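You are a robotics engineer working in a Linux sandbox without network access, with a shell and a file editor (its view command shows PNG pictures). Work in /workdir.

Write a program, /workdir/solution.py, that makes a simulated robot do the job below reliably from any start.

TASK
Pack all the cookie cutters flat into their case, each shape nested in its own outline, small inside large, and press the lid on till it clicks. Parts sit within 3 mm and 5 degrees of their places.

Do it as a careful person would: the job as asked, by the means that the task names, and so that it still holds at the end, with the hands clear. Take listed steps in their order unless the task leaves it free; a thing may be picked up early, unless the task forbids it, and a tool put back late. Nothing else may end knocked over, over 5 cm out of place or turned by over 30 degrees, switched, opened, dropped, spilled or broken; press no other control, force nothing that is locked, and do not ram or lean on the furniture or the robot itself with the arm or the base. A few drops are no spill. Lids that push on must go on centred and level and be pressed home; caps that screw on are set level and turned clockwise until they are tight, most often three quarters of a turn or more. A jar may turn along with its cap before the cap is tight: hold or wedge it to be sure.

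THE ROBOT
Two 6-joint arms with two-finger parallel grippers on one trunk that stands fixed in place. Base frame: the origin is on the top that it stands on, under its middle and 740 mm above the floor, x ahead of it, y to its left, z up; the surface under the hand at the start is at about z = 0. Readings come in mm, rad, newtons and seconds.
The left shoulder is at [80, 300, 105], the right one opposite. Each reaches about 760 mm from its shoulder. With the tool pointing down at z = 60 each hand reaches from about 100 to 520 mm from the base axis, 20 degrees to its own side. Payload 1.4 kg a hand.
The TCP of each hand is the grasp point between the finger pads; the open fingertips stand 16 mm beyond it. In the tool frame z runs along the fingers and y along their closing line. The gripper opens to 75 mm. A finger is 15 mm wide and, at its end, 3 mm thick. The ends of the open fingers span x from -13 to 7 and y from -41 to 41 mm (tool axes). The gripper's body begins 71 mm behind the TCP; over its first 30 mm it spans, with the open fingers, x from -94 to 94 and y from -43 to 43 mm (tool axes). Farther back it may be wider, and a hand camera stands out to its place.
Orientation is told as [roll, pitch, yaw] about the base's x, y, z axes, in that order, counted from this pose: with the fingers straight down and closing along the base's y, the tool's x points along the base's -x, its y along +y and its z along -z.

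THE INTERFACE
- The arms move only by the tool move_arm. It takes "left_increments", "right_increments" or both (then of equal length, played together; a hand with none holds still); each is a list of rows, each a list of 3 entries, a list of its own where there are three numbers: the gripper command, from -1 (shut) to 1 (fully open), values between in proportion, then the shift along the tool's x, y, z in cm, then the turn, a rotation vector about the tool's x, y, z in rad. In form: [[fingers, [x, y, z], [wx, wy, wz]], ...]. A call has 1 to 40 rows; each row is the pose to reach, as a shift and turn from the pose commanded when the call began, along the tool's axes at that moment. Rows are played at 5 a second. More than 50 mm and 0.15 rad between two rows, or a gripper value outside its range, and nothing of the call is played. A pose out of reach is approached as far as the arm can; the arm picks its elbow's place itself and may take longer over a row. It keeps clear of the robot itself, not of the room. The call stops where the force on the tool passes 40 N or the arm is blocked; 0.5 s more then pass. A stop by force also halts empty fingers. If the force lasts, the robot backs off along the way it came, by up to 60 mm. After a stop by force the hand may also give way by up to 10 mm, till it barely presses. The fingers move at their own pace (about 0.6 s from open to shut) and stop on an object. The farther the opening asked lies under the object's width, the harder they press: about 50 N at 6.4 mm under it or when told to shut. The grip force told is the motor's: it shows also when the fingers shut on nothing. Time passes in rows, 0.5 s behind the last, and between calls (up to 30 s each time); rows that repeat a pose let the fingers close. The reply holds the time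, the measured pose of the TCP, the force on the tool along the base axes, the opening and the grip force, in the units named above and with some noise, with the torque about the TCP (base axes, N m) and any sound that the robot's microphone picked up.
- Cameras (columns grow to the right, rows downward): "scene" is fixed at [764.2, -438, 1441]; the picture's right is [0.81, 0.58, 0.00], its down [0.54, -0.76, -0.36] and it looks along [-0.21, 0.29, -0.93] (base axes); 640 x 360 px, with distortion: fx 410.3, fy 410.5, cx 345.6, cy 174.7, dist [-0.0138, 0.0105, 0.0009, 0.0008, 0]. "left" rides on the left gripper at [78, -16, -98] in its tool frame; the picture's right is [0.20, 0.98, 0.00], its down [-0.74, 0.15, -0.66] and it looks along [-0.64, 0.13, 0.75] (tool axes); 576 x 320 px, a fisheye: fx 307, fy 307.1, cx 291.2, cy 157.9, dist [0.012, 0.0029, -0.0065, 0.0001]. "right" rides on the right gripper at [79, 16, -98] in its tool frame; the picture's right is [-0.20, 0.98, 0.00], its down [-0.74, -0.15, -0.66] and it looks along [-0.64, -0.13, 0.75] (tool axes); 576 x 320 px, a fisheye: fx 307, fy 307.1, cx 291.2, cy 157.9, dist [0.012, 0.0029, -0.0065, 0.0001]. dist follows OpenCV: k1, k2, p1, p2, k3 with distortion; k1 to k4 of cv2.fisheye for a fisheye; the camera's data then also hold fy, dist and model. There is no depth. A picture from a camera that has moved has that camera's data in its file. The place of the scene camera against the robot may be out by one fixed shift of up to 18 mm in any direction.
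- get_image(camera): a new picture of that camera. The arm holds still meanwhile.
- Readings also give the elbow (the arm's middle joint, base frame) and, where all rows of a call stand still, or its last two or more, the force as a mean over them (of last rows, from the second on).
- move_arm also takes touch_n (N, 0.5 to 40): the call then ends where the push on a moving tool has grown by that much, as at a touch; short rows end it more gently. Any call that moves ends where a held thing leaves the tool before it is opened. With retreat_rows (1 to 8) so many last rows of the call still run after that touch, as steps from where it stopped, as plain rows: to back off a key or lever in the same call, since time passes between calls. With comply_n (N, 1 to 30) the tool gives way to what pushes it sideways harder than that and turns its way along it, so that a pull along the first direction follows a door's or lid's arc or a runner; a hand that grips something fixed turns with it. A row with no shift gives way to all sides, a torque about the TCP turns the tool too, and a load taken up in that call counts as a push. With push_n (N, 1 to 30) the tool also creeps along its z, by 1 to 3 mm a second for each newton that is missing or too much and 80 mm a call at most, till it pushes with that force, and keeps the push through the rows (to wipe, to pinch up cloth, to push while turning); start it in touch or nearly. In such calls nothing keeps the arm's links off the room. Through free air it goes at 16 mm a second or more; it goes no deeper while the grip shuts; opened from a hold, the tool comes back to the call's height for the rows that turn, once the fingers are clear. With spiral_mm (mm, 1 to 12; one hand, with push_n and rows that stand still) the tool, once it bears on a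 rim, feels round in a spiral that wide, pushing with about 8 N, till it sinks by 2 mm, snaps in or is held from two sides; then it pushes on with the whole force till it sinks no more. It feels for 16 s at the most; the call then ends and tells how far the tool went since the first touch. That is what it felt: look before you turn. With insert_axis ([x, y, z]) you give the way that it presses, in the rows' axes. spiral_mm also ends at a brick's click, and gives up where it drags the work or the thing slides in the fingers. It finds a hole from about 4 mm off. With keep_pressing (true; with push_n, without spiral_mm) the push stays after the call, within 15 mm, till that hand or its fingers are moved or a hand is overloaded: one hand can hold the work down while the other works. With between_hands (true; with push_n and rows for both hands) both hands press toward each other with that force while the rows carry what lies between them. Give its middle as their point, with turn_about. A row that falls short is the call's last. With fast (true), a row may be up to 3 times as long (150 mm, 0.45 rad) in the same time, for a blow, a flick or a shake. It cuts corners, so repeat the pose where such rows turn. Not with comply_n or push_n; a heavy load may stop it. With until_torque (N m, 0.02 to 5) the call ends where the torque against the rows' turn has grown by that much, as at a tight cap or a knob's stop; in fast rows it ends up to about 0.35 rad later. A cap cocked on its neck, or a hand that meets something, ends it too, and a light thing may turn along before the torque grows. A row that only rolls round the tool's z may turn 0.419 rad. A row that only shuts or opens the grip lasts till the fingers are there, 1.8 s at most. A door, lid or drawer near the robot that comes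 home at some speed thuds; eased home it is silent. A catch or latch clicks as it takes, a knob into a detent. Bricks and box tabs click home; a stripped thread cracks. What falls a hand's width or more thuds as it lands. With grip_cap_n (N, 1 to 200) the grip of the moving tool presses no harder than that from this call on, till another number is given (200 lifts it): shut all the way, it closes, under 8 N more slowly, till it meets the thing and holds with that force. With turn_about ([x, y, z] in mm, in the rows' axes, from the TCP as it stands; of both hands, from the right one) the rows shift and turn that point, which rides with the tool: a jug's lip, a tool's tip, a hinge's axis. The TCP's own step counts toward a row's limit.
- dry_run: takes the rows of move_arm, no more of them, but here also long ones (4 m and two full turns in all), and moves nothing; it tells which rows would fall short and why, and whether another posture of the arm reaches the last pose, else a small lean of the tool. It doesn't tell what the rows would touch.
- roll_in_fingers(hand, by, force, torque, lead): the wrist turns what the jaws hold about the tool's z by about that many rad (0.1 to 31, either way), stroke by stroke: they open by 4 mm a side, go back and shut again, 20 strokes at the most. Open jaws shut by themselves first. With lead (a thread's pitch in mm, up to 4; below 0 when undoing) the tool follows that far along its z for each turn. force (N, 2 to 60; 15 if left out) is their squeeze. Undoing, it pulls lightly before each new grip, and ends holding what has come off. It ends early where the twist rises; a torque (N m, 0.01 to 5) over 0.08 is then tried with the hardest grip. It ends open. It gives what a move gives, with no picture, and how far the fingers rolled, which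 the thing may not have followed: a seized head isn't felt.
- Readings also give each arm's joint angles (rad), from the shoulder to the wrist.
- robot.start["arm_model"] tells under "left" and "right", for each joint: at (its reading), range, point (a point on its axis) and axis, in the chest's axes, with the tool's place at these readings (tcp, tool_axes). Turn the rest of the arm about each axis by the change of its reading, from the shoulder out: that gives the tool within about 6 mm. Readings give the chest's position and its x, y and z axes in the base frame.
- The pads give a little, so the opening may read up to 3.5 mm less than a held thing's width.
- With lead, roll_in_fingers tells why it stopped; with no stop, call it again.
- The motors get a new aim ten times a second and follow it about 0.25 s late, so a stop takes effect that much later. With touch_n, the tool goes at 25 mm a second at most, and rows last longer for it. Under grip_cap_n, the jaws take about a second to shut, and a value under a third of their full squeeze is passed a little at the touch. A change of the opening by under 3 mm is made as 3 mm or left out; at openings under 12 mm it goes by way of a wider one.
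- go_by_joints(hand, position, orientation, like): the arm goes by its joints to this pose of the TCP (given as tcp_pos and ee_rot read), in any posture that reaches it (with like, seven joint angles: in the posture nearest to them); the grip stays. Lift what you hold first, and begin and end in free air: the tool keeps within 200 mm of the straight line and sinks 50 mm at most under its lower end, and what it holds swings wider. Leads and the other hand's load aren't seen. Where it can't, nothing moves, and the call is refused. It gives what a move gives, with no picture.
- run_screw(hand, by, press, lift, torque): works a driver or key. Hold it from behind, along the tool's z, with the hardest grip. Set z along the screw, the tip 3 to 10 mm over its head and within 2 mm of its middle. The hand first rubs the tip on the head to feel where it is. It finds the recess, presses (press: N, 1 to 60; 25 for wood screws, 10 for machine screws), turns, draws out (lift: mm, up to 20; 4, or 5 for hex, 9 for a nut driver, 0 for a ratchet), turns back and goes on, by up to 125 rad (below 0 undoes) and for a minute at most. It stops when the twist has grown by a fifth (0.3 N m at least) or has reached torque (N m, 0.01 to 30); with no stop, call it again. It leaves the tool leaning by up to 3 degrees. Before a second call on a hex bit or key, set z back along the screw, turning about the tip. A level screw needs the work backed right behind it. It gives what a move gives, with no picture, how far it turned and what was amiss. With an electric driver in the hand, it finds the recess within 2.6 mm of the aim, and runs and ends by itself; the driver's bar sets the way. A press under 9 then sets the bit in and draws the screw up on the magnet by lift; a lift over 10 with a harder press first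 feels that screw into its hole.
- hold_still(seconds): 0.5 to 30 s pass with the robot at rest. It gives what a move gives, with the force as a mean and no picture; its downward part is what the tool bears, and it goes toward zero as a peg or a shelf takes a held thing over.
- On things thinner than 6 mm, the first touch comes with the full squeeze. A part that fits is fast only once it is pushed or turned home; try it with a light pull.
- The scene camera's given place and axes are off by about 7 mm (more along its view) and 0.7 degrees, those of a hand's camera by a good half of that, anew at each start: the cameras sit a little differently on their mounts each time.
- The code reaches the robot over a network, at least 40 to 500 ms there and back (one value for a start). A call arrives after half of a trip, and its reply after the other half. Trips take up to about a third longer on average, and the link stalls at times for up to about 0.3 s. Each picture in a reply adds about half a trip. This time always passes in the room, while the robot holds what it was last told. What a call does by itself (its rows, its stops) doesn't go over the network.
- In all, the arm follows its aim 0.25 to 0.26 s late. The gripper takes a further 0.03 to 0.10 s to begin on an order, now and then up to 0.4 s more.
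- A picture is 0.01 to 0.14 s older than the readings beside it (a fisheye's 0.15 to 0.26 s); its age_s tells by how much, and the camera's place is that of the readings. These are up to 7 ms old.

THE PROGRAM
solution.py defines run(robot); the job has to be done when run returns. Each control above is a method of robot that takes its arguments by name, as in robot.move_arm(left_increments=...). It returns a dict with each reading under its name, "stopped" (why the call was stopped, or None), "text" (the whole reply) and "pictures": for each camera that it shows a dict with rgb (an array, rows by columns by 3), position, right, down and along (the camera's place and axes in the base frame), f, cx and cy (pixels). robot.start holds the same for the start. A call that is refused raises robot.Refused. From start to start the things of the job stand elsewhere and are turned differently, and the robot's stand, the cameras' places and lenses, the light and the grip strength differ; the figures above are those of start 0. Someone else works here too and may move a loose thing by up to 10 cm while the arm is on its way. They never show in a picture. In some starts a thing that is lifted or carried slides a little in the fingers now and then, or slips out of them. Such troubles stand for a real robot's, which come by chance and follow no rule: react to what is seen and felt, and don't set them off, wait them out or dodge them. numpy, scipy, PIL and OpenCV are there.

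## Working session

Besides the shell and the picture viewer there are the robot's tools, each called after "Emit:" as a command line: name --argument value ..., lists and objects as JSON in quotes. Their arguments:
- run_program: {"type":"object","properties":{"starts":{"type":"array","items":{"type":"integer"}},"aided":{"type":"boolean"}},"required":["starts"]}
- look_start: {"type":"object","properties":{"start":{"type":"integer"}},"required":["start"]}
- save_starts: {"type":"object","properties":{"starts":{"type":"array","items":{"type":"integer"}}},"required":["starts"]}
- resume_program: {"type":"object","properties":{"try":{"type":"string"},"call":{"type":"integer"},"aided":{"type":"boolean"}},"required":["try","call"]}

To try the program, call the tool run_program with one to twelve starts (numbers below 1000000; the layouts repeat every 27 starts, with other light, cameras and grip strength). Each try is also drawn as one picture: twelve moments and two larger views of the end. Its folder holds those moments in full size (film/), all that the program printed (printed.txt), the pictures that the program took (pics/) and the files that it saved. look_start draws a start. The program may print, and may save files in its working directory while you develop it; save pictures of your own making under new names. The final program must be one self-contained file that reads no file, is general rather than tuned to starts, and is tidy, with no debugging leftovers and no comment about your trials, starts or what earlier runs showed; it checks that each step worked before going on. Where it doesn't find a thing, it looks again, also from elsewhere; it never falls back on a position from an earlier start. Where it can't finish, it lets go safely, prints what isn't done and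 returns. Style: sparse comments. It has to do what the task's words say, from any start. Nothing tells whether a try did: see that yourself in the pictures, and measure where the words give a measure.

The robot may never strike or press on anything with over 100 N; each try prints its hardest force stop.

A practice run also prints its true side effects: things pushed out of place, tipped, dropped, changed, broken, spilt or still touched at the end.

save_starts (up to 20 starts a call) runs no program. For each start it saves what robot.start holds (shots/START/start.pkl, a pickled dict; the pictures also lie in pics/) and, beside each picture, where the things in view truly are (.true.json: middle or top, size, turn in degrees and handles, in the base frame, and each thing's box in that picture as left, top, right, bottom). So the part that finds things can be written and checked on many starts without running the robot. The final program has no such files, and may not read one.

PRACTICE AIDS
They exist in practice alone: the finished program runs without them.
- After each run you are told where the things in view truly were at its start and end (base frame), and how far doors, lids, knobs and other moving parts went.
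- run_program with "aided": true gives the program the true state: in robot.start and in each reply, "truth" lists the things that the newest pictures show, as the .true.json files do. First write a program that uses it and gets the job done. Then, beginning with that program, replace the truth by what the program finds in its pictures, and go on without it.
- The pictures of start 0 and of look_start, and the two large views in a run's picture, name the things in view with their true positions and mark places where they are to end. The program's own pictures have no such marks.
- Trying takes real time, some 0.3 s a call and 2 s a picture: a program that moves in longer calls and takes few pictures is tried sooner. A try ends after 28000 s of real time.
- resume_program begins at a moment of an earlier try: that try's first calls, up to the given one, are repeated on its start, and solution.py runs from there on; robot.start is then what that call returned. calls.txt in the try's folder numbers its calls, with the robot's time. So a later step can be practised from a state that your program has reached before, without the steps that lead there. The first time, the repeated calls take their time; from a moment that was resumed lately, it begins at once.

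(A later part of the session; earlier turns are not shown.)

Emit:
run_program --starts '[44,71,49,103,75,57,33,48,76,38]' --aided true

```text
start 44: the program ran to its end; ended at 79 s after 59 calls; force stops 0; side effects: none; picture: runs/035_start44/film.png
truly, at the start (base frame, mm): large star cutter middle [414.0, 100.0, 11.0], turned 69.0 degrees; medium star cutter middle [283.0, -34.0, 11.0], turned -116.0 degrees; small star cutter middle [462.0, 26.0, 11.0], turned 117.0 degrees; large heart cutter middle [331.0, -354.0, 11.0], turned -33.0 degrees; medium heart cutter middle [363.0, 4.0, 11.0], turned -97.0 degrees; small heart cutter middle [642.0, -58.0, 11.0], turned -97.0 degrees; large round cutter middle [536.0, -340.0, 11.0], turned -67.0 degrees; medium round cutter middle [267.0, 84.0, 11.0], turned -62.0 degrees; small round cutter middle [801.0, -358.0, 11.0], turned 130.0 degrees; tiny round cutter middle [138.0, -160.0, 11.0], turned -28.0 degrees; large square cutter middle [388.0, -461.0, 11.0], turned -158.0 degrees; medium square cutter middle [95.0, -34.0, 11.0], turned -3.0 degrees; small square cutter middle [270.0, -171.0, 11.0], turned 171.0 degrees; cutter case lid middle [702.0, -578.0, 21.0], turned 35.0 degrees; cookie cutter case middle [438.0, -198.0, 18.0], turned -45.0 degrees
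truly, at the end (base frame, mm): large star cutter middle [414.0, 100.0, 11.0], turned 69.0 degrees; medium star cutter middle [283.0, -34.0, 11.0], turned -116.0 degrees; small star cutter middle [462.0, 26.0, 11.0], turned 117.0 degrees; large heart cutter middle [331.0, -354.0, 11.0], turned -33.0 degrees; medium heart cutter middle [363.0, 4.0, 11.0], turned -97.0 degrees; small heart cutter middle [642.0, -58.0, 11.0], turned -97.0 degrees; large round cutter middle [536.0, -340.0, 11.0], turned -67.0 degrees; medium round cutter middle [267.0, 84.0, 11.0], turned -62.0 degrees; small round cutter middle [466.0, -618.0, 11.0], turned 5.0 degrees; tiny round cutter middle [138.0, -160.0, 11.0], turned -28.0 degrees; large square cutter middle [388.0, -461.0, 11.0], turned -158.0 degrees; medium square cutter middle [95.0, -34.0, 11.0], turned -3.0 degrees; small square cutter middle [270.0, -171.0, 11.0], turned 171.0 degrees; cutter case lid middle [702.0, -578.0, 21.0], turned 35.0 degrees; cookie cutter case middle [438.0, -198.0, 18.0], turned -45.0 degrees
calls 21
got small round cutter 2.3
Trying again: the arm was stopped.
The small round cutter has slipped out of the fingers.
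calls 59 real 97

start 71: the program ran to its end; ended at 113 s after 86 calls; force stops 0; side effects: none; picture: runs/035_start71/film.png
truly, at the start (base frame, mm): large star cutter middle [414.0, 100.0, 11.0], turned 69.0 degrees; medium star cutter middle [283.0, -34.0, 11.0], turned -116.0 degrees; small star cutter middle [462.0, 26.0, 11.0], turned 117.0 degrees; large heart cutter middle [331.0, -354.0, 11.0], turned -33.0 degrees; medium heart cutter middle [363.0, 4.0, 11.0], turned -97.0 degrees; small heart cutter middle [642.0, -58.0, 11.0], turned -97.0 degrees; large round cutter middle [536.0, -340.0, 11.0], turned -67.0 degrees; medium round cutter middle [267.0, 84.0, 11.0], turned -62.0 degrees; small round cutter middle [801.0, -358.0, 11.0], turned 130.0 degrees; tiny round cutter middle [138.0, -160.0, 11.0], turned -28.0 degrees; large square cutter middle [388.0, -461.0, 11.0], turned -158.0 degrees; medium square cutter middle [95.0, -34.0, 11.0], turned -3.0 degrees; small square cutter middle [270.0, -171.0, 11.0], turned 171.0 degrees; cutter case lid middle [702.0, -578.0, 21.0], turned 35.0 degrees; cookie cutter case middle [438.0, -198.0, 18.0], turned -45.0 degrees
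truly, at the end (base frame, mm): large star cutter middle [414.0, 100.0, 11.0], turned 69.0 degrees; medium star cutter middle [283.0, -34.0, 11.0], turned -116.0 degrees; small star cutter middle [462.0, 26.0, 11.0], turned 117.0 degrees; large heart cutter middle [331.0, -354.0, 11.0], turned -33.0 degrees; medium heart cutter middle [363.0, 4.0, 11.0], turned -97.0 degrees; small heart cutter middle [642.0, -58.0, 11.0], turned -97.0 degrees; large round cutter middle [536.0, -340.0, 11.0], turned -67.0 degrees; medium round cutter middle [267.0, 84.0, 11.0], turned -62.0 degrees; small round cutter middle [818.0, -374.0, 23.0], turned 68.0 degrees; tiny round cutter middle [138.0, -160.0, 11.0], turned -28.0 degrees; large square cutter middle [388.0, -461.0, 11.0], turned -158.0 degrees; medium square cutter middle [95.0, -34.0, 11.0], turned -3.0 degrees; small square cutter middle [270.0, -171.0, 11.0], turned 171.0 degrees; cutter case lid middle [702.0, -578.0, 21.0], turned 35.0 degrees; cookie cutter case middle [438.0, -198.0, 18.0], turned -45.0 degrees
calls 21
Trying again: the small round cutter does not show in the fingers.
The small round cutter has slipped out of the fingers.
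calls 86 real 134

start 49: the program ran to its end; ended at 158 s after 109 calls; force stops 2, the hardest at 40 N; side effects: none; picture: runs/035_start49/film.png
truly, at the start (base frame, mm): large star cutter middle [447.0, 402.0, 11.0], turned -68.0 degrees; medium star cutter middle [810.0, 399.0, 11.0], turned -127.0 degrees; small star cutter middle [329.0, 562.0, 11.0], turned 144.0 degrees; large heart cutter middle [259.0, 48.0, 11.0], turned -115.0 degrees; medium heart cutter middle [294.0, 465.0, 11.0], turned -93.0 degrees; small heart cutter middle [140.0, 77.0, 11.0], turned 127.0 degrees; large round cutter middle [113.0, -78.0, 11.0], turned 87.0 degrees; medium round cutter middle [468.0, 70.0, 11.0], turned 104.0 degrees; small round cutter middle [227.0, 273.0, 11.0], turned 154.0 degrees; tiny round cutter middle [626.0, 355.0, 11.0], turned -177.0 degrees; large square cutter middle [188.0, 170.0, 11.0], turned -68.0 degrees; medium square cutter middle [605.0, 223.0, 11.0], turned 62.0 degrees; small square cutter middle [273.0, 367.0, 11.0], turned 180.0 degrees; cutter case lid middle [388.0, -206.0, 21.0], turned 71.0 degrees; cookie cutter case middle [368.0, 198.0, 18.0], turned -135.0 degrees
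truly, at the end (base frame, mm): large star cutter middle [447.0, 402.0, 11.0], turned -68.0 degrees; medium star cutter middle [836.0, 406.0, 11.0], turned -137.0 degrees; small star cutter middle [329.0, 562.0, 11.0], turned 144.0 degrees; large heart cutter middle [259.0, 48.0, 11.0], turned -115.0 degrees; medium heart cutter middle [294.0, 465.0, 11.0], turned -93.0 degrees; small heart cutter middle [140.0, 77.0, 11.0], turned 127.0 degrees; large round cutter middle [113.0, -78.0, 11.0], turned 87.0 degrees; medium round cutter middle [468.0, 70.0, 11.0], turned 104.0 degrees; small round cutter middle [227.0, 273.0, 11.0], turned 154.0 degrees; tiny round cutter middle [626.0, 355.0, 11.0], turned -177.0 degrees; large square cutter middle [188.0, 170.0, 11.0], turned -68.0 degrees; medium square cutter middle [605.0, 223.0, 11.0], turned 62.0 degrees; small square cutter middle [273.0, 367.0, 11.0], turned 180.0 degrees; cutter case lid middle [388.0, -206.0, 21.0], turned 71.0 degrees
calls 21
Trying again: the arm was stopped.
Trying again: the medium star cutter does not show in the fingers.
The medium star cutter has slipped out of the fingers.
Trying again: the arm was stopped.
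    if P.persist(step,4): break
       ~~~~~~~~~^^^^^^^^
  File "solution.py", line 1805, in persist
    raise Trouble(trouble)
<run_path>.Trouble: the medium star cutter does not show in the fingers

calls 109 real 174

start 103: the program ran to its end; ended at 172 s after 116 calls; force stops 1, the hardest at 40 N; side effects: none; picture: runs/035_start103/film.png
truly, at the start (base frame, mm): large star cutter middle [447.0, 402.0, 11.0], turned -68.0 degrees; medium star cutter middle [810.0, 399.0, 11.0], turned -127.0 degrees; small star cutter middle [329.0, 562.0, 11.0], turned 144.0 degrees; large heart cutter middle [259.0, 48.0, 11.0], turned -115.0 degrees; medium heart cutter middle [294.0, 465.0, 11.0], turned -93.0 degrees; small heart cutter middle [140.0, 77.0, 11.0], turned 127.0 degrees; large round cutter middle [113.0, -78.0, 11.0], turned 87.0 degrees; medium round cutter middle [468.0, 70.0, 11.0], turned 104.0 degrees; small round cutter middle [227.0, 273.0, 11.0], turned 154.0 degrees; tiny round cutter middle [626.0, 355.0, 11.0], turned -177.0 degrees; large square cutter middle [188.0, 170.0, 11.0], turned -68.0 degrees; medium square cutter middle [605.0, 223.0, 11.0], turned 62.0 degrees; small square cutter middle [273.0, 367.0, 11.0], turned 180.0 degrees; cutter case lid middle [388.0, -206.0, 21.0], turned 71.0 degrees; cookie cutter case middle [368.0, 198.0, 18.0], turned -135.0 degrees
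truly, at the end (base frame, mm): large star cutter middle [447.0, 402.0, 11.0], turned -68.0 degrees; medium star cutter middle [493.0, 311.0, 11.0], turned 5.0 degrees; small star cutter middle [329.0, 562.0, 11.0], turned 144.0 degrees; large heart cutter middle [259.0, 48.0, 11.0], turned -115.0 degrees; medium heart cutter middle [294.0, 465.0, 11.0], turned -93.0 degrees; small heart cutter middle [140.0, 77.0, 11.0], turned 127.0 degrees; large round cutter middle [113.0, -78.0, 11.0], turned 87.0 degrees; medium round cutter middle [468.0, 70.0, 11.0], turned 104.0 degrees; small round cutter middle [227.0, 273.0, 11.0], turned 154.0 degrees; tiny round cutter middle [626.0, 355.0, 11.0], turned -177.0 degrees; large square cutter middle [188.0, 170.0, 11.0], turned -68.0 degrees; medium square cutter middle [605.0, 223.0, 11.0], turned 62.0 degrees; small square cutter middle [273.0, 367.0, 11.0], turned 180.0 degrees; cutter case lid middle [388.0, -206.0, 21.0], turned 71.0 degrees; cookie cutter case middle [368.0, 198.0, 18.0], turned -135.0 degrees
calls 21
Trying again: the medium star cutter does not show in the fingers.
The medium star cutter has slipped out of the fingers.
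Trying again: the arm was stopped.
got medium star cutter 3.7
calls 116 real 194

start 75: the program ran to its end; ended at 198 s after 151 calls; force stops 0; side effects: none; picture: runs/035_start75/film.png
truly, at the start (base frame, mm): large star cutter middle [298.0, 212.0, 11.0], turned -75.0 degrees; medium star cutter middle [420.0, 6.0, 11.0], turned -90.0 degrees; small star cutter middle [473.0, -436.0, 11.0], turned 91.0 degrees; large heart cutter middle [423.0, -524.0, 11.0], turned -107.0 degrees; medium heart cutter middle [318.0, 23.0, 11.0], turned -150.0 degrees; small heart cutter middle [778.0, -365.0, 11.0], turned 75.0 degrees; large round cutter middle [708.0, -479.0, 11.0], turned -151.0 degrees; medium round cutter middle [272.0, -316.0, 11.0], turned 56.0 degrees; small round cutter middle [792.0, -263.0, 11.0], turned -28.0 degrees; tiny round cutter middle [60.0, -114.0, 11.0], turned 62.0 degrees; large square cutter middle [625.0, -396.0, 11.0], turned -24.0 degrees; medium square cutter middle [209.0, 106.0, 11.0], turned 25.0 degrees; small square cutter middle [281.0, -89.0, 11.0], turned -92.0 degrees; cutter case lid middle [700.0, -99.0, 21.0], turned -119.0 degrees; cookie cutter case middle [438.0, -198.0, 18.0], turned -45.0 degrees
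truly, at the end (base frame, mm): large star cutter middle [298.0, 212.0, 11.0], turned -75.0 degrees; medium star cutter middle [420.0, 6.0, 11.0], turned -90.0 degrees; small star cutter middle [473.0, -436.0, 11.0], turned 91.0 degrees; large heart cutter middle [423.0, -524.0, 11.0], turned -107.0 degrees; medium heart cutter middle [318.0, 23.0, 11.0], turned -150.0 degrees; small heart cutter middle [373.0, -378.0, 11.0], turned 90.0 degrees; large round cutter middle [708.0, -479.0, 11.0], turned -151.0 degrees; medium round cutter middle [272.0, -316.0, 11.0], turned 56.0 degrees; small round cutter middle [520.0, -341.0, 11.0], turned -63.0 degrees; tiny round cutter middle [60.0, -114.0, 11.0], turned 62.0 degrees; large square cutter middle [625.0, -396.0, 11.0], turned -24.0 degrees; medium square cutter middle [209.0, 106.0, 11.0], turned 25.0 degrees; small square cutter middle [281.0, -89.0, 11.0], turned -92.0 degrees; cutter case lid middle [700.0, -99.0, 21.0], turned -119.0 degrees; cookie cutter case middle [438.0, -198.0, 18.0], turned -45.0 degrees
calls 21
Trying again: the small round cutter does not show in the fingers.
The small round cutter has slipped out of the fingers.
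Trying again: the small round cutter is not where it was.
got small round cutter 2.4
got small heart cutter 4.6
calls 151 real 238

start 57: the program ran to its end; ended at 130 s after 110 calls; force stops 0; side effects: none; picture: runs/035_start57/film.png
truly, at the start (base frame, mm): large star cutter middle [362.0, 130.0, 11.0], turned 155.0 degrees; medium star cutter middle [127.0, -39.0, 11.0], turned -95.0 degrees; small star cutter middle [327.0, -364.0, 11.0], turned 94.0 degrees; large heart cutter middle [425.0, -616.0, 11.0], turned -151.0 degrees; medium heart cutter middle [245.0, -151.0, 11.0], turned -132.0 degrees; small heart cutter middle [498.0, -462.0, 11.0], turned -113.0 degrees; large round cutter middle [788.0, -521.0, 11.0], turned 0.0 degrees; medium round cutter middle [206.0, -248.0, 11.0], turned -38.0 degrees; small round cutter middle [753.0, -373.0, 11.0], turned -32.0 degrees; tiny round cutter middle [228.0, -63.0, 11.0], turned -61.0 degrees; large square cutter middle [278.0, -294.0, 11.0], turned 119.0 degrees; medium square cutter middle [425.0, 10.0, 11.0], turned -146.0 degrees; small square cutter middle [485.0, -52.0, 11.0], turned -9.0 degrees; cutter case lid middle [807.0, -121.0, 21.0], turned 89.0 degrees; cookie cutter case middle [438.0, -198.0, 18.0], turned -45.0 degrees
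truly, at the end (base frame, mm): large star cutter middle [362.0, 130.0, 11.0], turned 155.0 degrees; medium star cutter middle [127.0, -39.0, 11.0], turned -95.0 degrees; small star cutter middle [327.0, -364.0, 11.0], turned 94.0 degrees; large heart cutter middle [425.0, -616.0, 11.0], turned -151.0 degrees; medium heart cutter middle [245.0, -151.0, 11.0], turned -132.0 degrees; small heart cutter middle [498.0, -462.0, 11.0], turned -113.0 degrees; large round cutter middle [832.0, -600.0, 11.0], turned -90.0 degrees; medium round cutter middle [206.0, -248.0, 11.0], turned -38.0 degrees; small round cutter middle [753.0, -373.0, 11.0], turned -32.0 degrees; tiny round cutter middle [228.0, -63.0, 11.0], turned -61.0 degrees; large square cutter middle [278.0, -294.0, 11.0], turned 119.0 degrees; medium square cutter middle [425.0, 10.0, 11.0], turned -146.0 degrees; small square cutter middle [485.0, -52.0, 11.0], turned -9.0 degrees; cutter case lid middle [807.0, -121.0, 21.0], turned 89.0 degrees; cookie cutter case middle [438.0, -198.0, 18.0], turned -45.0 degrees
calls 21
Trying again: the large round cutter does not show in the fingers.
The large round cutter has slipped out of the fingers.
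Trying again: the large round cutter does not show in the fingers.
The large round cutter has slipped out of the fingers.
Trying again: there is no clear way to the large round cutter.
ain
    if P.persist(step,4): break
       ~~~~~~~~~^^^^^^^^
  File "solution.py", line 1805, in persist
    raise Trouble(trouble)
<run_path>.Trouble: there is no clear way to the large heart cutter

calls 110 real 154

start 33: the program ran to its end; ended at 144 s after 137 calls; force stops 0; side effects: none; picture: runs/035_start33/film.png
truly, at the start (base frame, mm): large star cutter middle [73.0, -132.0, 11.0], turned 39.0 degrees; medium star cutter middle [333.0, -105.0, 11.0], turned -92.0 degrees; small star cutter middle [485.0, 115.0, 11.0], turned -56.0 degrees; large heart cutter middle [614.0, -233.0, 11.0], turned -57.0 degrees; medium heart cutter middle [257.0, 14.0, 11.0], turned 72.0 degrees; small heart cutter middle [517.0, -244.0, 11.0], turned 140.0 degrees; large round cutter middle [803.0, -160.0, 11.0], turned 114.0 degrees; medium round cutter middle [422.0, -275.0, 11.0], turned 130.0 degrees; small round cutter middle [741.0, -325.0, 11.0], turned 137.0 degrees; tiny round cutter middle [257.0, -59.0, 11.0], turned -163.0 degrees; large square cutter middle [489.0, 215.0, 11.0], turned 108.0 degrees; medium square cutter middle [334.0, -383.0, 11.0], turned -94.0 degrees; small square cutter middle [255.0, 188.0, 11.0], turned 112.0 degrees; cutter case lid middle [793.0, 60.0, 21.0], turned 30.0 degrees; cookie cutter case middle [500.0, -80.0, 18.0], turned 0.0 degrees
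truly, at the end (base frame, mm): large star cutter middle [73.0, -132.0, 11.0], turned 39.0 degrees; medium star cutter middle [333.0, -105.0, 11.0], turned -92.0 degrees; small star cutter middle [485.0, 115.0, 11.0], turned -56.0 degrees; large heart cutter middle [614.0, -233.0, 11.0], turned -57.0 degrees; medium heart cutter middle [257.0, 14.0, 11.0], turned 72.0 degrees; small heart cutter middle [517.0, -244.0, 11.0], turned 140.0 degrees; large round cutter middle [856.0, -159.0, 11.0], turned 100.0 degrees; medium round cutter middle [422.0, -275.0, 11.0], turned 130.0 degrees; small round cutter middle [741.0, -325.0, 11.0], turned 137.0 degrees; tiny round cutter middle [257.0, -59.0, 11.0], turned -163.0 degrees; large square cutter middle [489.0, 215.0, 11.0], turned 108.0 degrees; small square cutter middle [255.0, 188.0, 11.0], turned 112.0 degrees; cutter case lid middle [793.0, 60.0, 21.0], turned 30.0 degrees; cookie cutter case middle [500.0, -80.0, 18.0], turned 0.0 degrees
calls 21
Trying again: the large round cutter does not show in the fingers.
The large round cutter has slipped out of the fingers.
Trying again: the large round cutter does not show in the fingers.
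The large round cutter has slipped out of the fingers.
Trying again: the large round cutter does not show in the fingers.
The large round cutter has slipped out of the fingers.
ain
    if P.persist(step,4): break
       ~~~~~~~~~^^^^^^^^
  File "solution.py", line 1805, in persist
    raise Trouble(trouble)
<run_path>.Trouble: there is no clear way to the large round cutter

calls 137 real 169

start 48: the program ran to its end; ended at 126 s after 101 calls; force stops 0; side effects: none; picture: runs/035_start48/film.png
truly, at the start (base frame, mm): large star cutter middle [298.0, 212.0, 11.0], turned -75.0 degrees; medium star cutter middle [420.0, 6.0, 11.0], turned -90.0 degrees; small star cutter middle [473.0, -436.0, 11.0], turned 91.0 degrees; large heart cutter middle [423.0, -524.0, 11.0], turned -107.0 degrees; medium heart cutter middle [318.0, 23.0, 11.0], turned -150.0 degrees; small heart cutter middle [778.0, -365.0, 11.0], turned 75.0 degrees; large round cutter middle [708.0, -479.0, 11.0], turned -151.0 degrees; medium round cutter middle [272.0, -316.0, 11.0], turned 56.0 degrees; small round cutter middle [792.0, -263.0, 11.0], turned -28.0 degrees; tiny round cutter middle [60.0, -114.0, 11.0], turned 62.0 degrees; large square cutter middle [625.0, -396.0, 11.0], turned -24.0 degrees; medium square cutter middle [209.0, 106.0, 11.0], turned 25.0 degrees; small square cutter middle [281.0, -89.0, 11.0], turned -92.0 degrees; cutter case lid middle [700.0, -99.0, 21.0], turned -119.0 degrees; cookie cutter case middle [438.0, -198.0, 18.0], turned -45.0 degrees
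truly, at the end (base frame, mm): large star cutter middle [298.0, 212.0, 11.0], turned -75.0 degrees; medium star cutter middle [420.0, 6.0, 11.0], turned -90.0 degrees; small star cutter middle [473.0, -436.0, 11.0], turned 91.0 degrees; large heart cutter middle [423.0, -524.0, 11.0], turned -107.0 degrees; medium heart cutter middle [318.0, 23.0, 11.0], turned -150.0 degrees; small heart cutter middle [357.0, -414.0, 11.0], turned 59.0 degrees; large round cutter middle [708.0, -479.0, 11.0], turned -151.0 degrees; medium round cutter middle [272.0, -316.0, 11.0], turned 56.0 degrees; small round cutter middle [515.0, -337.0, 11.0], turned -40.0 degrees; tiny round cutter middle [60.0, -114.0, 11.0], turned 62.0 degrees; large square cutter middle [625.0, -396.0, 11.0], turned -24.0 degrees; medium square cutter middle [209.0, 106.0, 11.0], turned 25.0 degrees; small square cutter middle [281.0, -89.0, 11.0], turned -92.0 degrees; cutter case lid middle [700.0, -99.0, 21.0], turned -119.0 degrees; cookie cutter case middle [438.0, -198.0, 18.0], turned -45.0 degrees
calls 21
got small round cutter 2.3
got small heart cutter 5.7
calls 101 real 165

start 76: the program ran to its end; ended at 130 s after 87 calls; force stops 3, the hardest at 40 N; side effects: none; picture: runs/035_start76/film.png
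truly, at the start (base frame, mm): large star cutter middle [447.0, 402.0, 11.0], turned -68.0 degrees; medium star cutter middle [810.0, 399.0, 11.0], turned -127.0 degrees; small star cutter middle [329.0, 562.0, 11.0], turned 144.0 degrees; large heart cutter middle [259.0, 48.0, 11.0], turned -115.0 degrees; medium heart cutter middle [294.0, 465.0, 11.0], turned -93.0 degrees; small heart cutter middle [140.0, 77.0, 11.0], turned 127.0 degrees; large round cutter middle [113.0, -78.0, 11.0], turned 87.0 degrees; medium round cutter middle [468.0, 70.0, 11.0], turned 104.0 degrees; small round cutter middle [227.0, 273.0, 11.0], turned 154.0 degrees; tiny round cutter middle [626.0, 355.0, 11.0], turned -177.0 degrees; large square cutter middle [188.0, 170.0, 11.0], turned -68.0 degrees; medium square cutter middle [605.0, 223.0, 11.0], turned 62.0 degrees; small square cutter middle [273.0, 367.0, 11.0], turned 180.0 degrees; cutter case lid middle [388.0, -206.0, 21.0], turned 71.0 degrees; cookie cutter case middle [368.0, 198.0, 18.0], turned -135.0 degrees
truly, at the end (base frame, mm): large star cutter middle [447.0, 402.0, 11.0], turned -68.0 degrees; medium star cutter middle [825.0, 397.0, 11.0], turned -137.0 degrees; small star cutter middle [329.0, 562.0, 11.0], turned 144.0 degrees; large heart cutter middle [259.0, 48.0, 11.0], turned -115.0 degrees; medium heart cutter middle [294.0, 465.0, 11.0], turned -93.0 degrees; small heart cutter middle [140.0, 77.0, 11.0], turned 127.0 degrees; large round cutter middle [113.0, -78.0, 11.0], turned 87.0 degrees; medium round cutter middle [468.0, 70.0, 11.0], turned 104.0 degrees; small round cutter middle [227.0, 273.0, 11.0], turned 154.0 degrees; tiny round cutter middle [626.0, 355.0, 11.0], turned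 -177.0 degrees; large square cutter middle [188.0, 170.0, 11.0], turned -68.0 degrees; medium square cutter middle [605.0, 223.0, 11.0], turned 62.0 degrees; cutter case lid middle [388.0, -206.0, 21.0], turned 71.0 degrees
calls 21
Trying again: the arm was stopped.
Trying again: the medium star cutter does not show in the fingers.
The medium star cutter has slipped out of the fingers.
Trying again: the arm was stopped.
ion.py", line 2307, in dev_main
    if P.persist(step,4): break
       ~~~~~~~~~^^^^^^^^
  File "solution.py", line 1805, in persist
    raise Trouble(trouble)
<run_path>.Trouble: the arm was stopped

calls 87 real 135

start 38: the program ran to its end; ended at 106 s after 63 calls; force stops 0; side effects: none; picture: runs/035_start38/film.png
truly, at the start (base frame, mm): large star cutter middle [286.0, -135.0, 11.0], turned 78.0 degrees; medium star cutter middle [464.0, -5.0, 11.0], turned 52.0 degrees; small star cutter middle [333.0, -317.0, 11.0], turned -15.0 degrees; large heart cutter middle [438.0, -568.0, 11.0], turned 149.0 degrees; medium heart cutter middle [305.0, -10.0, 11.0], turned 41.0 degrees; small heart cutter middle [535.0, -356.0, 11.0], turned -33.0 degrees; large round cutter middle [375.0, -432.0, 11.0], turned -51.0 degrees; medium round cutter middle [183.0, 113.0, 11.0], turned -87.0 degrees; small round cutter middle [602.0, -572.0, 11.0], turned 81.0 degrees; tiny round cutter middle [142.0, -172.0, 11.0], turned 82.0 degrees; large square cutter middle [762.0, -436.0, 11.0], turned 13.0 degrees; medium square cutter middle [171.0, -239.0, 11.0], turned -49.0 degrees; small square cutter middle [198.0, -73.0, 11.0], turned -29.0 degrees; cutter case lid middle [781.0, -172.0, 21.0], turned -168.0 degrees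; cookie cutter case middle [438.0, -198.0, 18.0], turned -45.0 degrees
truly, at the end (base frame, mm): large star cutter middle [286.0, -135.0, 11.0], turned 78.0 degrees; medium star cutter middle [464.0, -5.0, 11.0], turned 52.0 degrees; small star cutter middle [333.0, -317.0, 11.0], turned -15.0 degrees; large heart cutter middle [438.0, -568.0, 11.0], turned 149.0 degrees; medium heart cutter middle [305.0, -10.0, 11.0], turned 41.0 degrees; small heart cutter middle [535.0, -356.0, 11.0], turned -33.0 degrees; large round cutter middle [375.0, -432.0, 11.0], turned -51.0 degrees; medium round cutter middle [183.0, 113.0, 11.0], turned -87.0 degrees; small round cutter middle [602.0, -572.0, 11.0], turned 81.0 degrees; tiny round cutter middle [142.0, -172.0, 11.0], turned 82.0 degrees; large square cutter middle [502.0, -490.0, 11.0], turned 0.0 degrees; medium square cutter middle [171.0, -239.0, 11.0], turned -49.0 degrees; small square cutter middle [198.0, -73.0, 11.0], turned -29.0 degrees; cutter case lid middle [781.0, -172.0, 21.0], turned -168.0 degrees; cookie cutter case middle [438.0, -198.0, 18.0], turned -45.0 degrees
calls 21
got large square cutter 1.0
calls 63 real 122
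```

```bash
cd /workdir && for s in 71 57 33 75 103 48 44; do echo == $s; grep -E "^(pick|creep|tipped|take|held|TROUBLE|STOP|steady)" runs/035_start$s/log.txt | cut -c1-190 | head -16; done; cat dev/seq.py | head -40
```

```text
== 71
pick small round cutter [ 811.5 -362.8   -0.1] cost 13.32 q [ -95.8 1218.9  690.3  332.   131.4 1601.7] tilt 0.98 24.91
creep [-11.1   0.5   1.3] 0.92 [ 809.9 -362.3   -0.1] 0.00 [-104.6 1211.5  716.9  325.7  104.7 1574. ] [ -4.8  20.2   1.4 -18.2  -6.   -6.2]
creep [-10.8   0.8   1.3] 0.92 [ 809.5 -362.1    0.2] 0.00 [-106.  1209.2  720.1  324.2  105.6 1573.8] [-1.6  2.3 -3.2  1.6 -0.8  0.2]
creep [-10.7   0.5   1.4] 0.92 [ 809.4 -362.1    0.2] 0.00 [-106.1 1209.9  718.7  324.6  106.3 1573.7] [-2.6 -0.7  1.4 -0.4 -0.7  0.1]
creep [-10.1  -1.4   1.1] 0.92 [ 809.1 -361.9    0.5] 0.00 [-107.8 1209.7  718.5  324.5  105.6 1573.8] [-0.5  0.1  0.1  0.   0.7 -0.1]
creep [-10.8  -1.    0.2] 0.92 [ 809.4 -362.2   -0.7] 0.00 [-107.1 1214.6  715.7  325.9  105.7 1574.4] [-0.8 25.   2.9 -1.3 -0.1 -0.6]
creep [-9.5 -1.9 -0.2] 0.93 [ 809.1 -361.9   -0.2] 0.00 [-107.4 1216.   717.   317.6  106.4 1573.8] [ -0.5  30.9   1.5 -18.1  -0.8  -0. ]
creep [-6.3 -0.   0.3] 0.94 [ 809.3 -362.1   -0.5] 0.00 [-107.4 1223.3  717.2  291.1  105.5 1573.8] [ -0.2  30.7   1.3 -16.5   0.1  -0. ]
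creep [-3.5  2.5  0.5] 0.96 [ 809.4 -362.3   -0.6] 0.00 [-107.1 1231.5  714.3  270.5  105.8 1574.1] [ -1.1  29.7   4.3 -21.   -0.2  -0.3]
creep [-0.3  3.6  0.5] 0.98 [ 809.3 -362.3   -0.1] 0.00 [-108.1 1237.3  715.7  245.6  105.2 1574.1] [ -2.9  30.1   2.8 -17.    0.4  -0.3]
tipped 18.07 0.00
take small round cutter 3.16 0.00 [ 2.7 -1.5  5.5]
steady 0.01 0.00
held 0.00 0 [ -1.5   1.2  10.8 -55.8   0.5  19.1]
TROUBLE the small round cutter does not show in the fingers
steady 0.04 0.09
== 57
pick large round cutter [ 790.2 -524.7   -0. ] cost 13.78 q [ -325.   1212.3   729.9   246.4  -283.8 -1719.4] tilt 1.02 24.81
creep [-7.2 -1.  15. ] 0.99 [ 791.2 -523.4   -0.5] 0.00 [ -336.3  1212.6   702.7   271.8  -312.7 -1743.7] [ -4.1  23.5   0.9 -21.5 -11.8  -8.6]
creep [-6.1  1.1 14.8] 0.99 [ 790.9 -524.     0.2] 0.00 [ -329.   1210.3   704.9   271.2  -312.7 -1742.3] [ 2.9  2.3 -2.2  0.6 -0.1 -1.4]
creep [-6.3  2.1 14.4] 0.99 [ 791.2 -524.2    0.2] 0.00 [ -328.8  1209.5   706.7   270.9  -311.  -1742.1] [ 1.7  0.9 -1.9  0.3 -1.6 -0.2]
creep [-8.1  4.7  2.2] 0.97 [ 791.4 -524.1   -1. ] 0.00 [ -330.1  1227.2   708.8   271.8  -310.8 -1742.2] [ 1.3 33.3 -2.1 -0.9 -0.3  0.1]
creep [-7.   6.   0.1] 0.98 [ 791.5 -524.3   -0.6] 0.00 [ -330.8  1234.3   703.3   268.9  -311.3 -1742.1] [  1.8  34.3   3.5 -23.    0.3  -0. ]
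creep [-4.7  2.   0.3] 0.99 [ 792.1 -524.1   -0.6] 0.00 [ -330.6  1242.5   703.1   241.2  -311.  -1742. ] [  0.7  33.4   3.7 -20.3  -0.   -0.1]
creep [-1.   2.2  0.4] 1.02 [ 792.  -523.8   -0.3] 0.00 [ -331.2  1250.5   705.3   208.2  -312.6 -1742. ] [  1.4  32.8   1.5 -12.3   1.6  -0.1]
tipped 18.17 0.00
take large round cutter 2.88 0.00 [ 4.  -3.7 11.1]
steady 0.00 0.08
held 0.08 9 [  11.6    1.9    7.9 -142.6 -164.6 -115. ]
TROUBLE the large round cutter does not show in the fingers
steady 0.00 0.07
held 0.07 9 [  11.5    2.3    7.2 -152.  -158.6   14. ]
pick large round cutter [ 805.7 -521.     0.3] cost 15.87 q [-276.1 1270.   641.9  233.5  233.  1766.7] tilt 1.06 24.83
== 33
pick large round cutter [ 801.2 -166.8   -0.2] cost 12.30 q [  163.8  1203.    682.8   351.4  -261.5 -1740.3] tilt 0.94 24.67
creep [-7.5 -2.1 13.5] 0.91 [ 801.1 -165.7   -0.9] 0.00 [  164.5  1194.2   684.2   351.1  -263.8 -1741.6] [ 0.7 32.8 -4.3 -8.4 -6.5 -9.3]
creep [-10.7  -0.6   5.2] 0.90 [ 802.  -165.     0.4] 0.00 [  168.5  1193.5   701.7   347.1  -263.3 -1739.8] [  4.    0.7 -17.5   4.   -0.5  -1.9]
creep [-10.2   0.7   4.4] 0.90 [ 802.  -165.9    0.1] 0.00 [  171.   1193.9   702.5   348.5  -261.8 -1739.9] [ 2.2 -0.5 -0.8 -1.4 -1.5  0.1]
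creep [-10.2   0.9   4.1] 0.90 [ 802.1 -166.    -0.1] 0.00 [  171.8  1193.5   704.8   347.3  -261.8 -1740. ] [ 1.7  0.5 -2.3  1.2  0.1  0.1]
creep [-10.6   0.9   0.4] 0.89 [ 802.  -165.9   -1.4] 0.00 [  170.4  1200.5   706.4   345.6  -261.8 -1740.2] [ 1.3 35.1 -1.6  1.7 -0.   0.1]
creep [-9.2 -1.6  0.3] 0.90 [ 802.  -165.9   -1.3] 0.00 [  171.   1203.8   706.8   334.6  -261.8 -1739.9] [  1.4  38.9  -2.  -12.2  -0.1  -0.1]
creep [-5.4 -2.4  0.3] 0.92 [ 801.8 -165.2   -0.9] 0.00 [  172.9  1211.1   706.6   308.6  -261.6 -1739.9] [  1.2  38.7  -1.8 -11.3  -0.2  -0.1]
creep [-1.4 -2.1  0.3] 0.94 [ 802.  -164.7   -0.5] 0.00 [  173.4  1222.3   699.8   283.8  -262.2 -1740.3] [  3.9  34.6   5.  -11.5   0.4   0.3]
tipped 17.63 0.00
take large round cutter 2.88 0.00 [0.1 1.4 1.8]
steady 0.00 0.15
held 0.15 14 [   2.9    5.5   20.2   -3.6 -367.3 -123.9]
TROUBLE the large round cutter does not show in the fingers
steady 0.00 0.13
held 0.13 12 [   3.     8.7   15.3  -25.  -342.9   67.7]
== 75
pick small round cutter [ 784.9 -258.3   -0. ] cost 10.79 q [   9.5 1110.8  833.4  300.4   61.3 1611.7] tilt 0.90 24.71
creep [-9.5  0.3  1. ] 0.85 [ 783.8 -258.    -0.2] 0.00 [  18.8 1112.1  842.7  303.8   78.7 1627. ] [  5.4  21.4 -15.1 -18.9   9.4  11.6]
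creep [-9.4 -0.5 -0.5] 0.84 [ 783.5 -257.8   -0.6] 0.00 [  17.1 1117.2  840.4  303.4   77.6 1626.7] [ 1.7 30.1  2.2  0.4  1.1  0.3]
creep [-9.5  0.5 -0.3] 0.84 [ 783.3 -257.8   -0.8] 0.00 [  16.2 1115.7  844.9  299.8   76.9 1627. ] [  2.3  38.5  -2.3 -21.    1.8  -0. ]
creep [-5.7  1.6 -0.2] 0.86 [ 783.1 -258.    -0.6] 0.00 [  16.5 1123.1  843.9  275.4   77.  1626.7] [  1.3  38.   -1.3 -21.6   1.7   0.3]
creep [-1.6  0.8 -0.1] 0.88 [ 783.  -257.8   -0.4] 0.00 [  15.2 1130.8  844.1  247.2   75.6 1626.6] [  0.7  37.3  -1.4 -18.4   3.1   0.4]
tipped 17.48 0.00
take small round cutter 3.16 0.00 [4.  2.7 8. ]
steady 0.00 0.00
held 0.00 0 [ 15.1   7.3  -2.9  54.3 -86.6  63.8]
TROUBLE the small round cutter does not show in the fingers
steady 0.00 0.00
held 0.00 0 [ 15.    6.6  -2.5  48.  -86.   62.9]
pick small round cutter [ 797.1 -312.7    0.1] cost 12.00 q [  -11.6  1183.9   690.6   379.   -157.1 -1715.7] tilt 0.90 24.71
creep [-6.9  0.4 13.1] 0.87 [ 799.3 -311.6   -0.5] 0.00 [  -25.   1192.    660.1   394.3  -194.  -1754.1] [ -5.8  26.5 -20.4  -1.4 -11.4  -9.9]
creep [-7.1  0.8 13.3] 0.87 [ 799.3 -311.4    0.2] 0.00 [  -19.3  1192.5   655.6   397.3  -193.6 -1752.2] [ 2.2 -0.5  4.5 -3.  -0.4 -1.9]
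== 103
pick medium star cutter [786.3 389.1  -0. ] cost 15.36 q [   58.8  1183.7   679.9   333.2  -449.8 -1930.5] tilt 0.94 25.57
pick medium star cutter [799.  391.6  -0.5] cost 15.28 q [   58.   1226.4   624.    303.5  -460.3 -1927.1] tilt 0.98 25.61
creep [-15.4   4.9   0.9] 0.92 [805.7 391.8  -1.7] 0.00 [   59.   1239.4   602.2   335.1  -460.8 -1926.6] [ -0.8  36.1 -60.3  -3.5  -6.9  -0.3]
creep [-12.5   3.7  -0.8] 0.92 [803.6 392.2  -0.7] 0.00 [   62.4  1248.2   592.    332.9  -460.8 -1926.3] [ 3.5 -8.8 10.2  2.1 -0.  -0.3]
creep [-10.3   5.1  14.6] 0.94 [805.7 392.2  -1. ] 0.00 [   66.2  1234.4   581.    331.9  -459.1 -1926.6] [ 0.8 13.8 11.   1.1 -1.7  0.3]
creep [-11.2   5.9  -0.8] 0.93 [805.4 392.   -2.1] 0.00 [   65.8  1253.    600.    310.9  -459.6 -1926.8] [  0.4  38.2 -19.   21.    0.5   0.2]
creep [-9.5  5.2 -0.8] 0.94 [806.1 391.7  -1.3] 0.00 [   66.1  1265.3   581.6   307.7  -459.  -1926.5] [ 0.3 32.9 -0.6 -0.9 -0.1 -0.1]
creep [-8.   4.2 -0.7] 0.95 [806.3 391.7  -1. ] 0.00 [   65.9  1270.4   578.8   295.1  -459.1 -1926.8] [  0.6  34.8   2.2 -13.2   0.    0.2]
creep [-4.8  2.4 -0.6] 0.96 [805.8 391.6  -1.1] 0.00 [   66.   1276.    582.6   268.5  -459.1 -1924.9] [  0.7  36.3  -1.7 -11.6   0.   -1.7]
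creep [-2.5  1.1 -0.5] 0.98 [805.7 391.6  -1.1] 0.00 [   65.5  1278.3   593.3   239.   -459.4 -1927.1] [  1.6  41.2 -12.3  -7.1   0.3   0.5]
tipped 18.77 0.00
take medium star cutter 4.42 0.00 [0.4 1.6 0.1]
steady 0.00 0.11
held 0.11 12 [-13.5 -13.9  -2.4 -16.4 330.2 299.8]
TROUBLE the medium star cutter does not show in the fingers
steady 0.00 0.06
== 48
pick small round cutter [ 787.7 -257.9    0.1] cost 10.84 q [  54.8 1107.7  835.2  319.7  208.8 1738.5] tilt 0.90 24.71
creep [-10.7   3.    5.5] 0.85 [ 785.8 -258.5   -0.6] 0.00 [  46.1 1096.1  858.4  315.2  180.7 1713.9] [ -7.5  29.7   1.2 -17.6 -11.2  -6.3]
creep [-10.1   1.2   5.2] 0.85 [ 785.7 -257.9    0.7] 0.00 [  42.7 1094.7  856.4  317.4  182.5 1714.3] [-3.5  1.4  2.  -2.1 -1.8 -0.3]
creep [-9.8  2.1  5. ] 0.85 [ 785.5 -258.     0.6] 0.00 [  41.2 1094.7  856.6  317.5  181.5 1714.4] [-2.1  0.  -0.2 -0.1  1.  -0.1]
creep [-9.8 -0.3  5.1] 0.85 [ 785.5 -257.9    0.3] 0.00 [  39.6 1094.3  858.5  315.5  182.  1713.9] [-2.4  0.4 -1.9  2.  -0.5  0.5]
creep [-10.5  -0.3   0.2] 0.84 [ 784.9 -258.1   -1.2] 0.00 [  41.2 1103.5  859.6  315.3  183.4 1713.9] [-1.6 34.3 -1.1  0.2 -1.3  0. ]
creep [-9.7 -0.5  0.2] 0.84 [ 784.9 -257.7   -1. ] 0.00 [  40.2 1105.4  859.3  309.1  181.3 1713.8] [ -0.9  39.3  -0.8 -18.6   0.7   0.1]
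creep [-4.8 -0.8  0.4] 0.87 [ 785.  -257.9   -0.9] 0.00 [  39.8 1115.9  857.3  275.9  181.4 1713.6] [ -0.9  35.8   1.2 -10.4   0.6   0.3]
creep [-1.7 -0.2  0.5] 0.88 [ 784.9 -258.    -0.6] 0.00 [  39.8 1121.4  858.6  252.5  181.4 1713.7] [ -0.7  37.4  -0.1 -12.    0.6   0.2]
tipped 17.48 2.30
take small round cutter 3.16 2.30 [ 1.  -1.6  4.9]
held 0.95 78 [ -0.2  -0.1  -6.6  72.1 -20.8  -6.5]
held 0.96 80 [ -0.1  -0.2  -0.1  -2.6   1.5 -27.3]
pick small heart cutter [ 774.5 -360.6    0.1] cost 12.74 q [-116.8 1177.6  644.5  507.4  116.9 1681.9] tilt 0.82 26.60
creep [-8.7 -0.8  5.2] 0.78 [ 774.8 -361.4   -0.3] 0.00 [-114.8 1177.6  647.4  509.4  123.8 1687.9] [  5.7  28.9 -26.7  -6.4   5.6   7. ]
creep [-8.8 -0.8 -0. ] 0.77 [ 774.5 -360.8   -0.7] 0.00 [-116.1 1187.6  646.1  507.9  122.2 1686.1] [ 1.3 33.7  1.3  1.5  1.7  1.8]
== 44
pick small round cutter [ 810.4 -361.6   -0.1] cost 13.40 q [  -39.   1225.1   683.2   323.8   -75.6 -1696.4] tilt 0.98 24.91
creep [-11.    1.    1.1] 0.93 [ 811.4 -360.6   -0.7] 0.00 [  -55.6  1216.5   710.1   325.1  -131.1 -1739.8] [ -5.3  27.5   5.6 -16.4  -9.   -8.8]
creep [-11.4   1.1   0.8] 0.93 [ 811.5 -360.6   -0.6] 0.00 [  -55.2  1215.7   713.6   322.8  -129.2 -1740.3] [-0.4 39.7 -3.5  2.3 -1.9  0.5]
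creep [-8.6  1.1  0.3] 0.94 [ 811.1 -360.9   -0.3] 0.00 [  -54.3  1221.8   711.6   306.9  -129.3 -1739.9] [-1.  40.8 -1.5 -6.8 -1.8  0.1]
creep [-5.6  2.5 -0. ] 0.95 [ 811.7 -360.9   -0.2] 0.00 [  -54.4  1239.4   689.1   298.   -128.8 -1739.9] [ -0.9  30.3  21.  -22.9  -2.3   0.1]
creep [-3.   0.5  0.1] 0.97 [ 811.6 -360.6   -0.1] 0.00 [  -54.6  1244.2   693.    271.9  -128.  -1740.4] [ -1.7  32.8  17.1 -21.8  -3.1   0.6]
creep [-0.1  2.3 -0.4] 0.99 [ 812.6 -360.9    0.4] 0.00 [  -55.3  1253.2   692.4   242.2  -129.3 -1740.2] [ -0.9  29.5  17.7 -11.6  -1.8   0.4]
tipped 18.07 2.30
take small round cutter 3.16 2.30 [ 2.  -1.4  4.2]
held 0.97 71 [  1.4   1.5  -6.2  39.3 -48.4   3.1]
STOP : [201.0, -419.0, 311.0] right joints allow a turn about the tool's z of: [2.269, -1.92] chest position: [-0.1, -0.0, 104.9] chest axes: [[1.0, 0.0, 0.0], [0.0, 1.0, 0.0], [0.0, 0.0, 1.
TROUBLE the arm was stopped
steady 0.00 0.00
held 0.00 0 [-13.3  14.1   6.   88.   58.5  58.5]
"""seq.py RUN a b name: readings and truth of a thing for calls a..b"""
import pickle,sys,numpy as np
run,a,b,name=sys.argv[1],int(sys.argv[2]),int(sys.argv[3]),sys.argv[4]
st,L=pickle.load(open(f'/workdir/runs/{run}/log.pkl','rb'))
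for n in range(a,min(b,len(L))+1):
    e=L[n-1]; r=e.get('r',{}); h='left' if any('left' in k or v=='left' for k,v in e['kw'].items() if isinstance(v,(str,list))) else 'right'
    T=[(*t['centre'],t['tilt']) for t in r.get('truth',[]) if name in t['name']]
    print(n,e['call'][:4],len(e['kw'].get(h+'_increments',[])),*([r[h+'_tcp_pos'],[int(1000*x) for x in np.array(r[h+'_joint angles'])[[1,3,4]]],r[h+'_finger_gap'],r[h+'_force'],r['stopped'] or ''] if h+'_tcp_pos' in r else []),*T)
```

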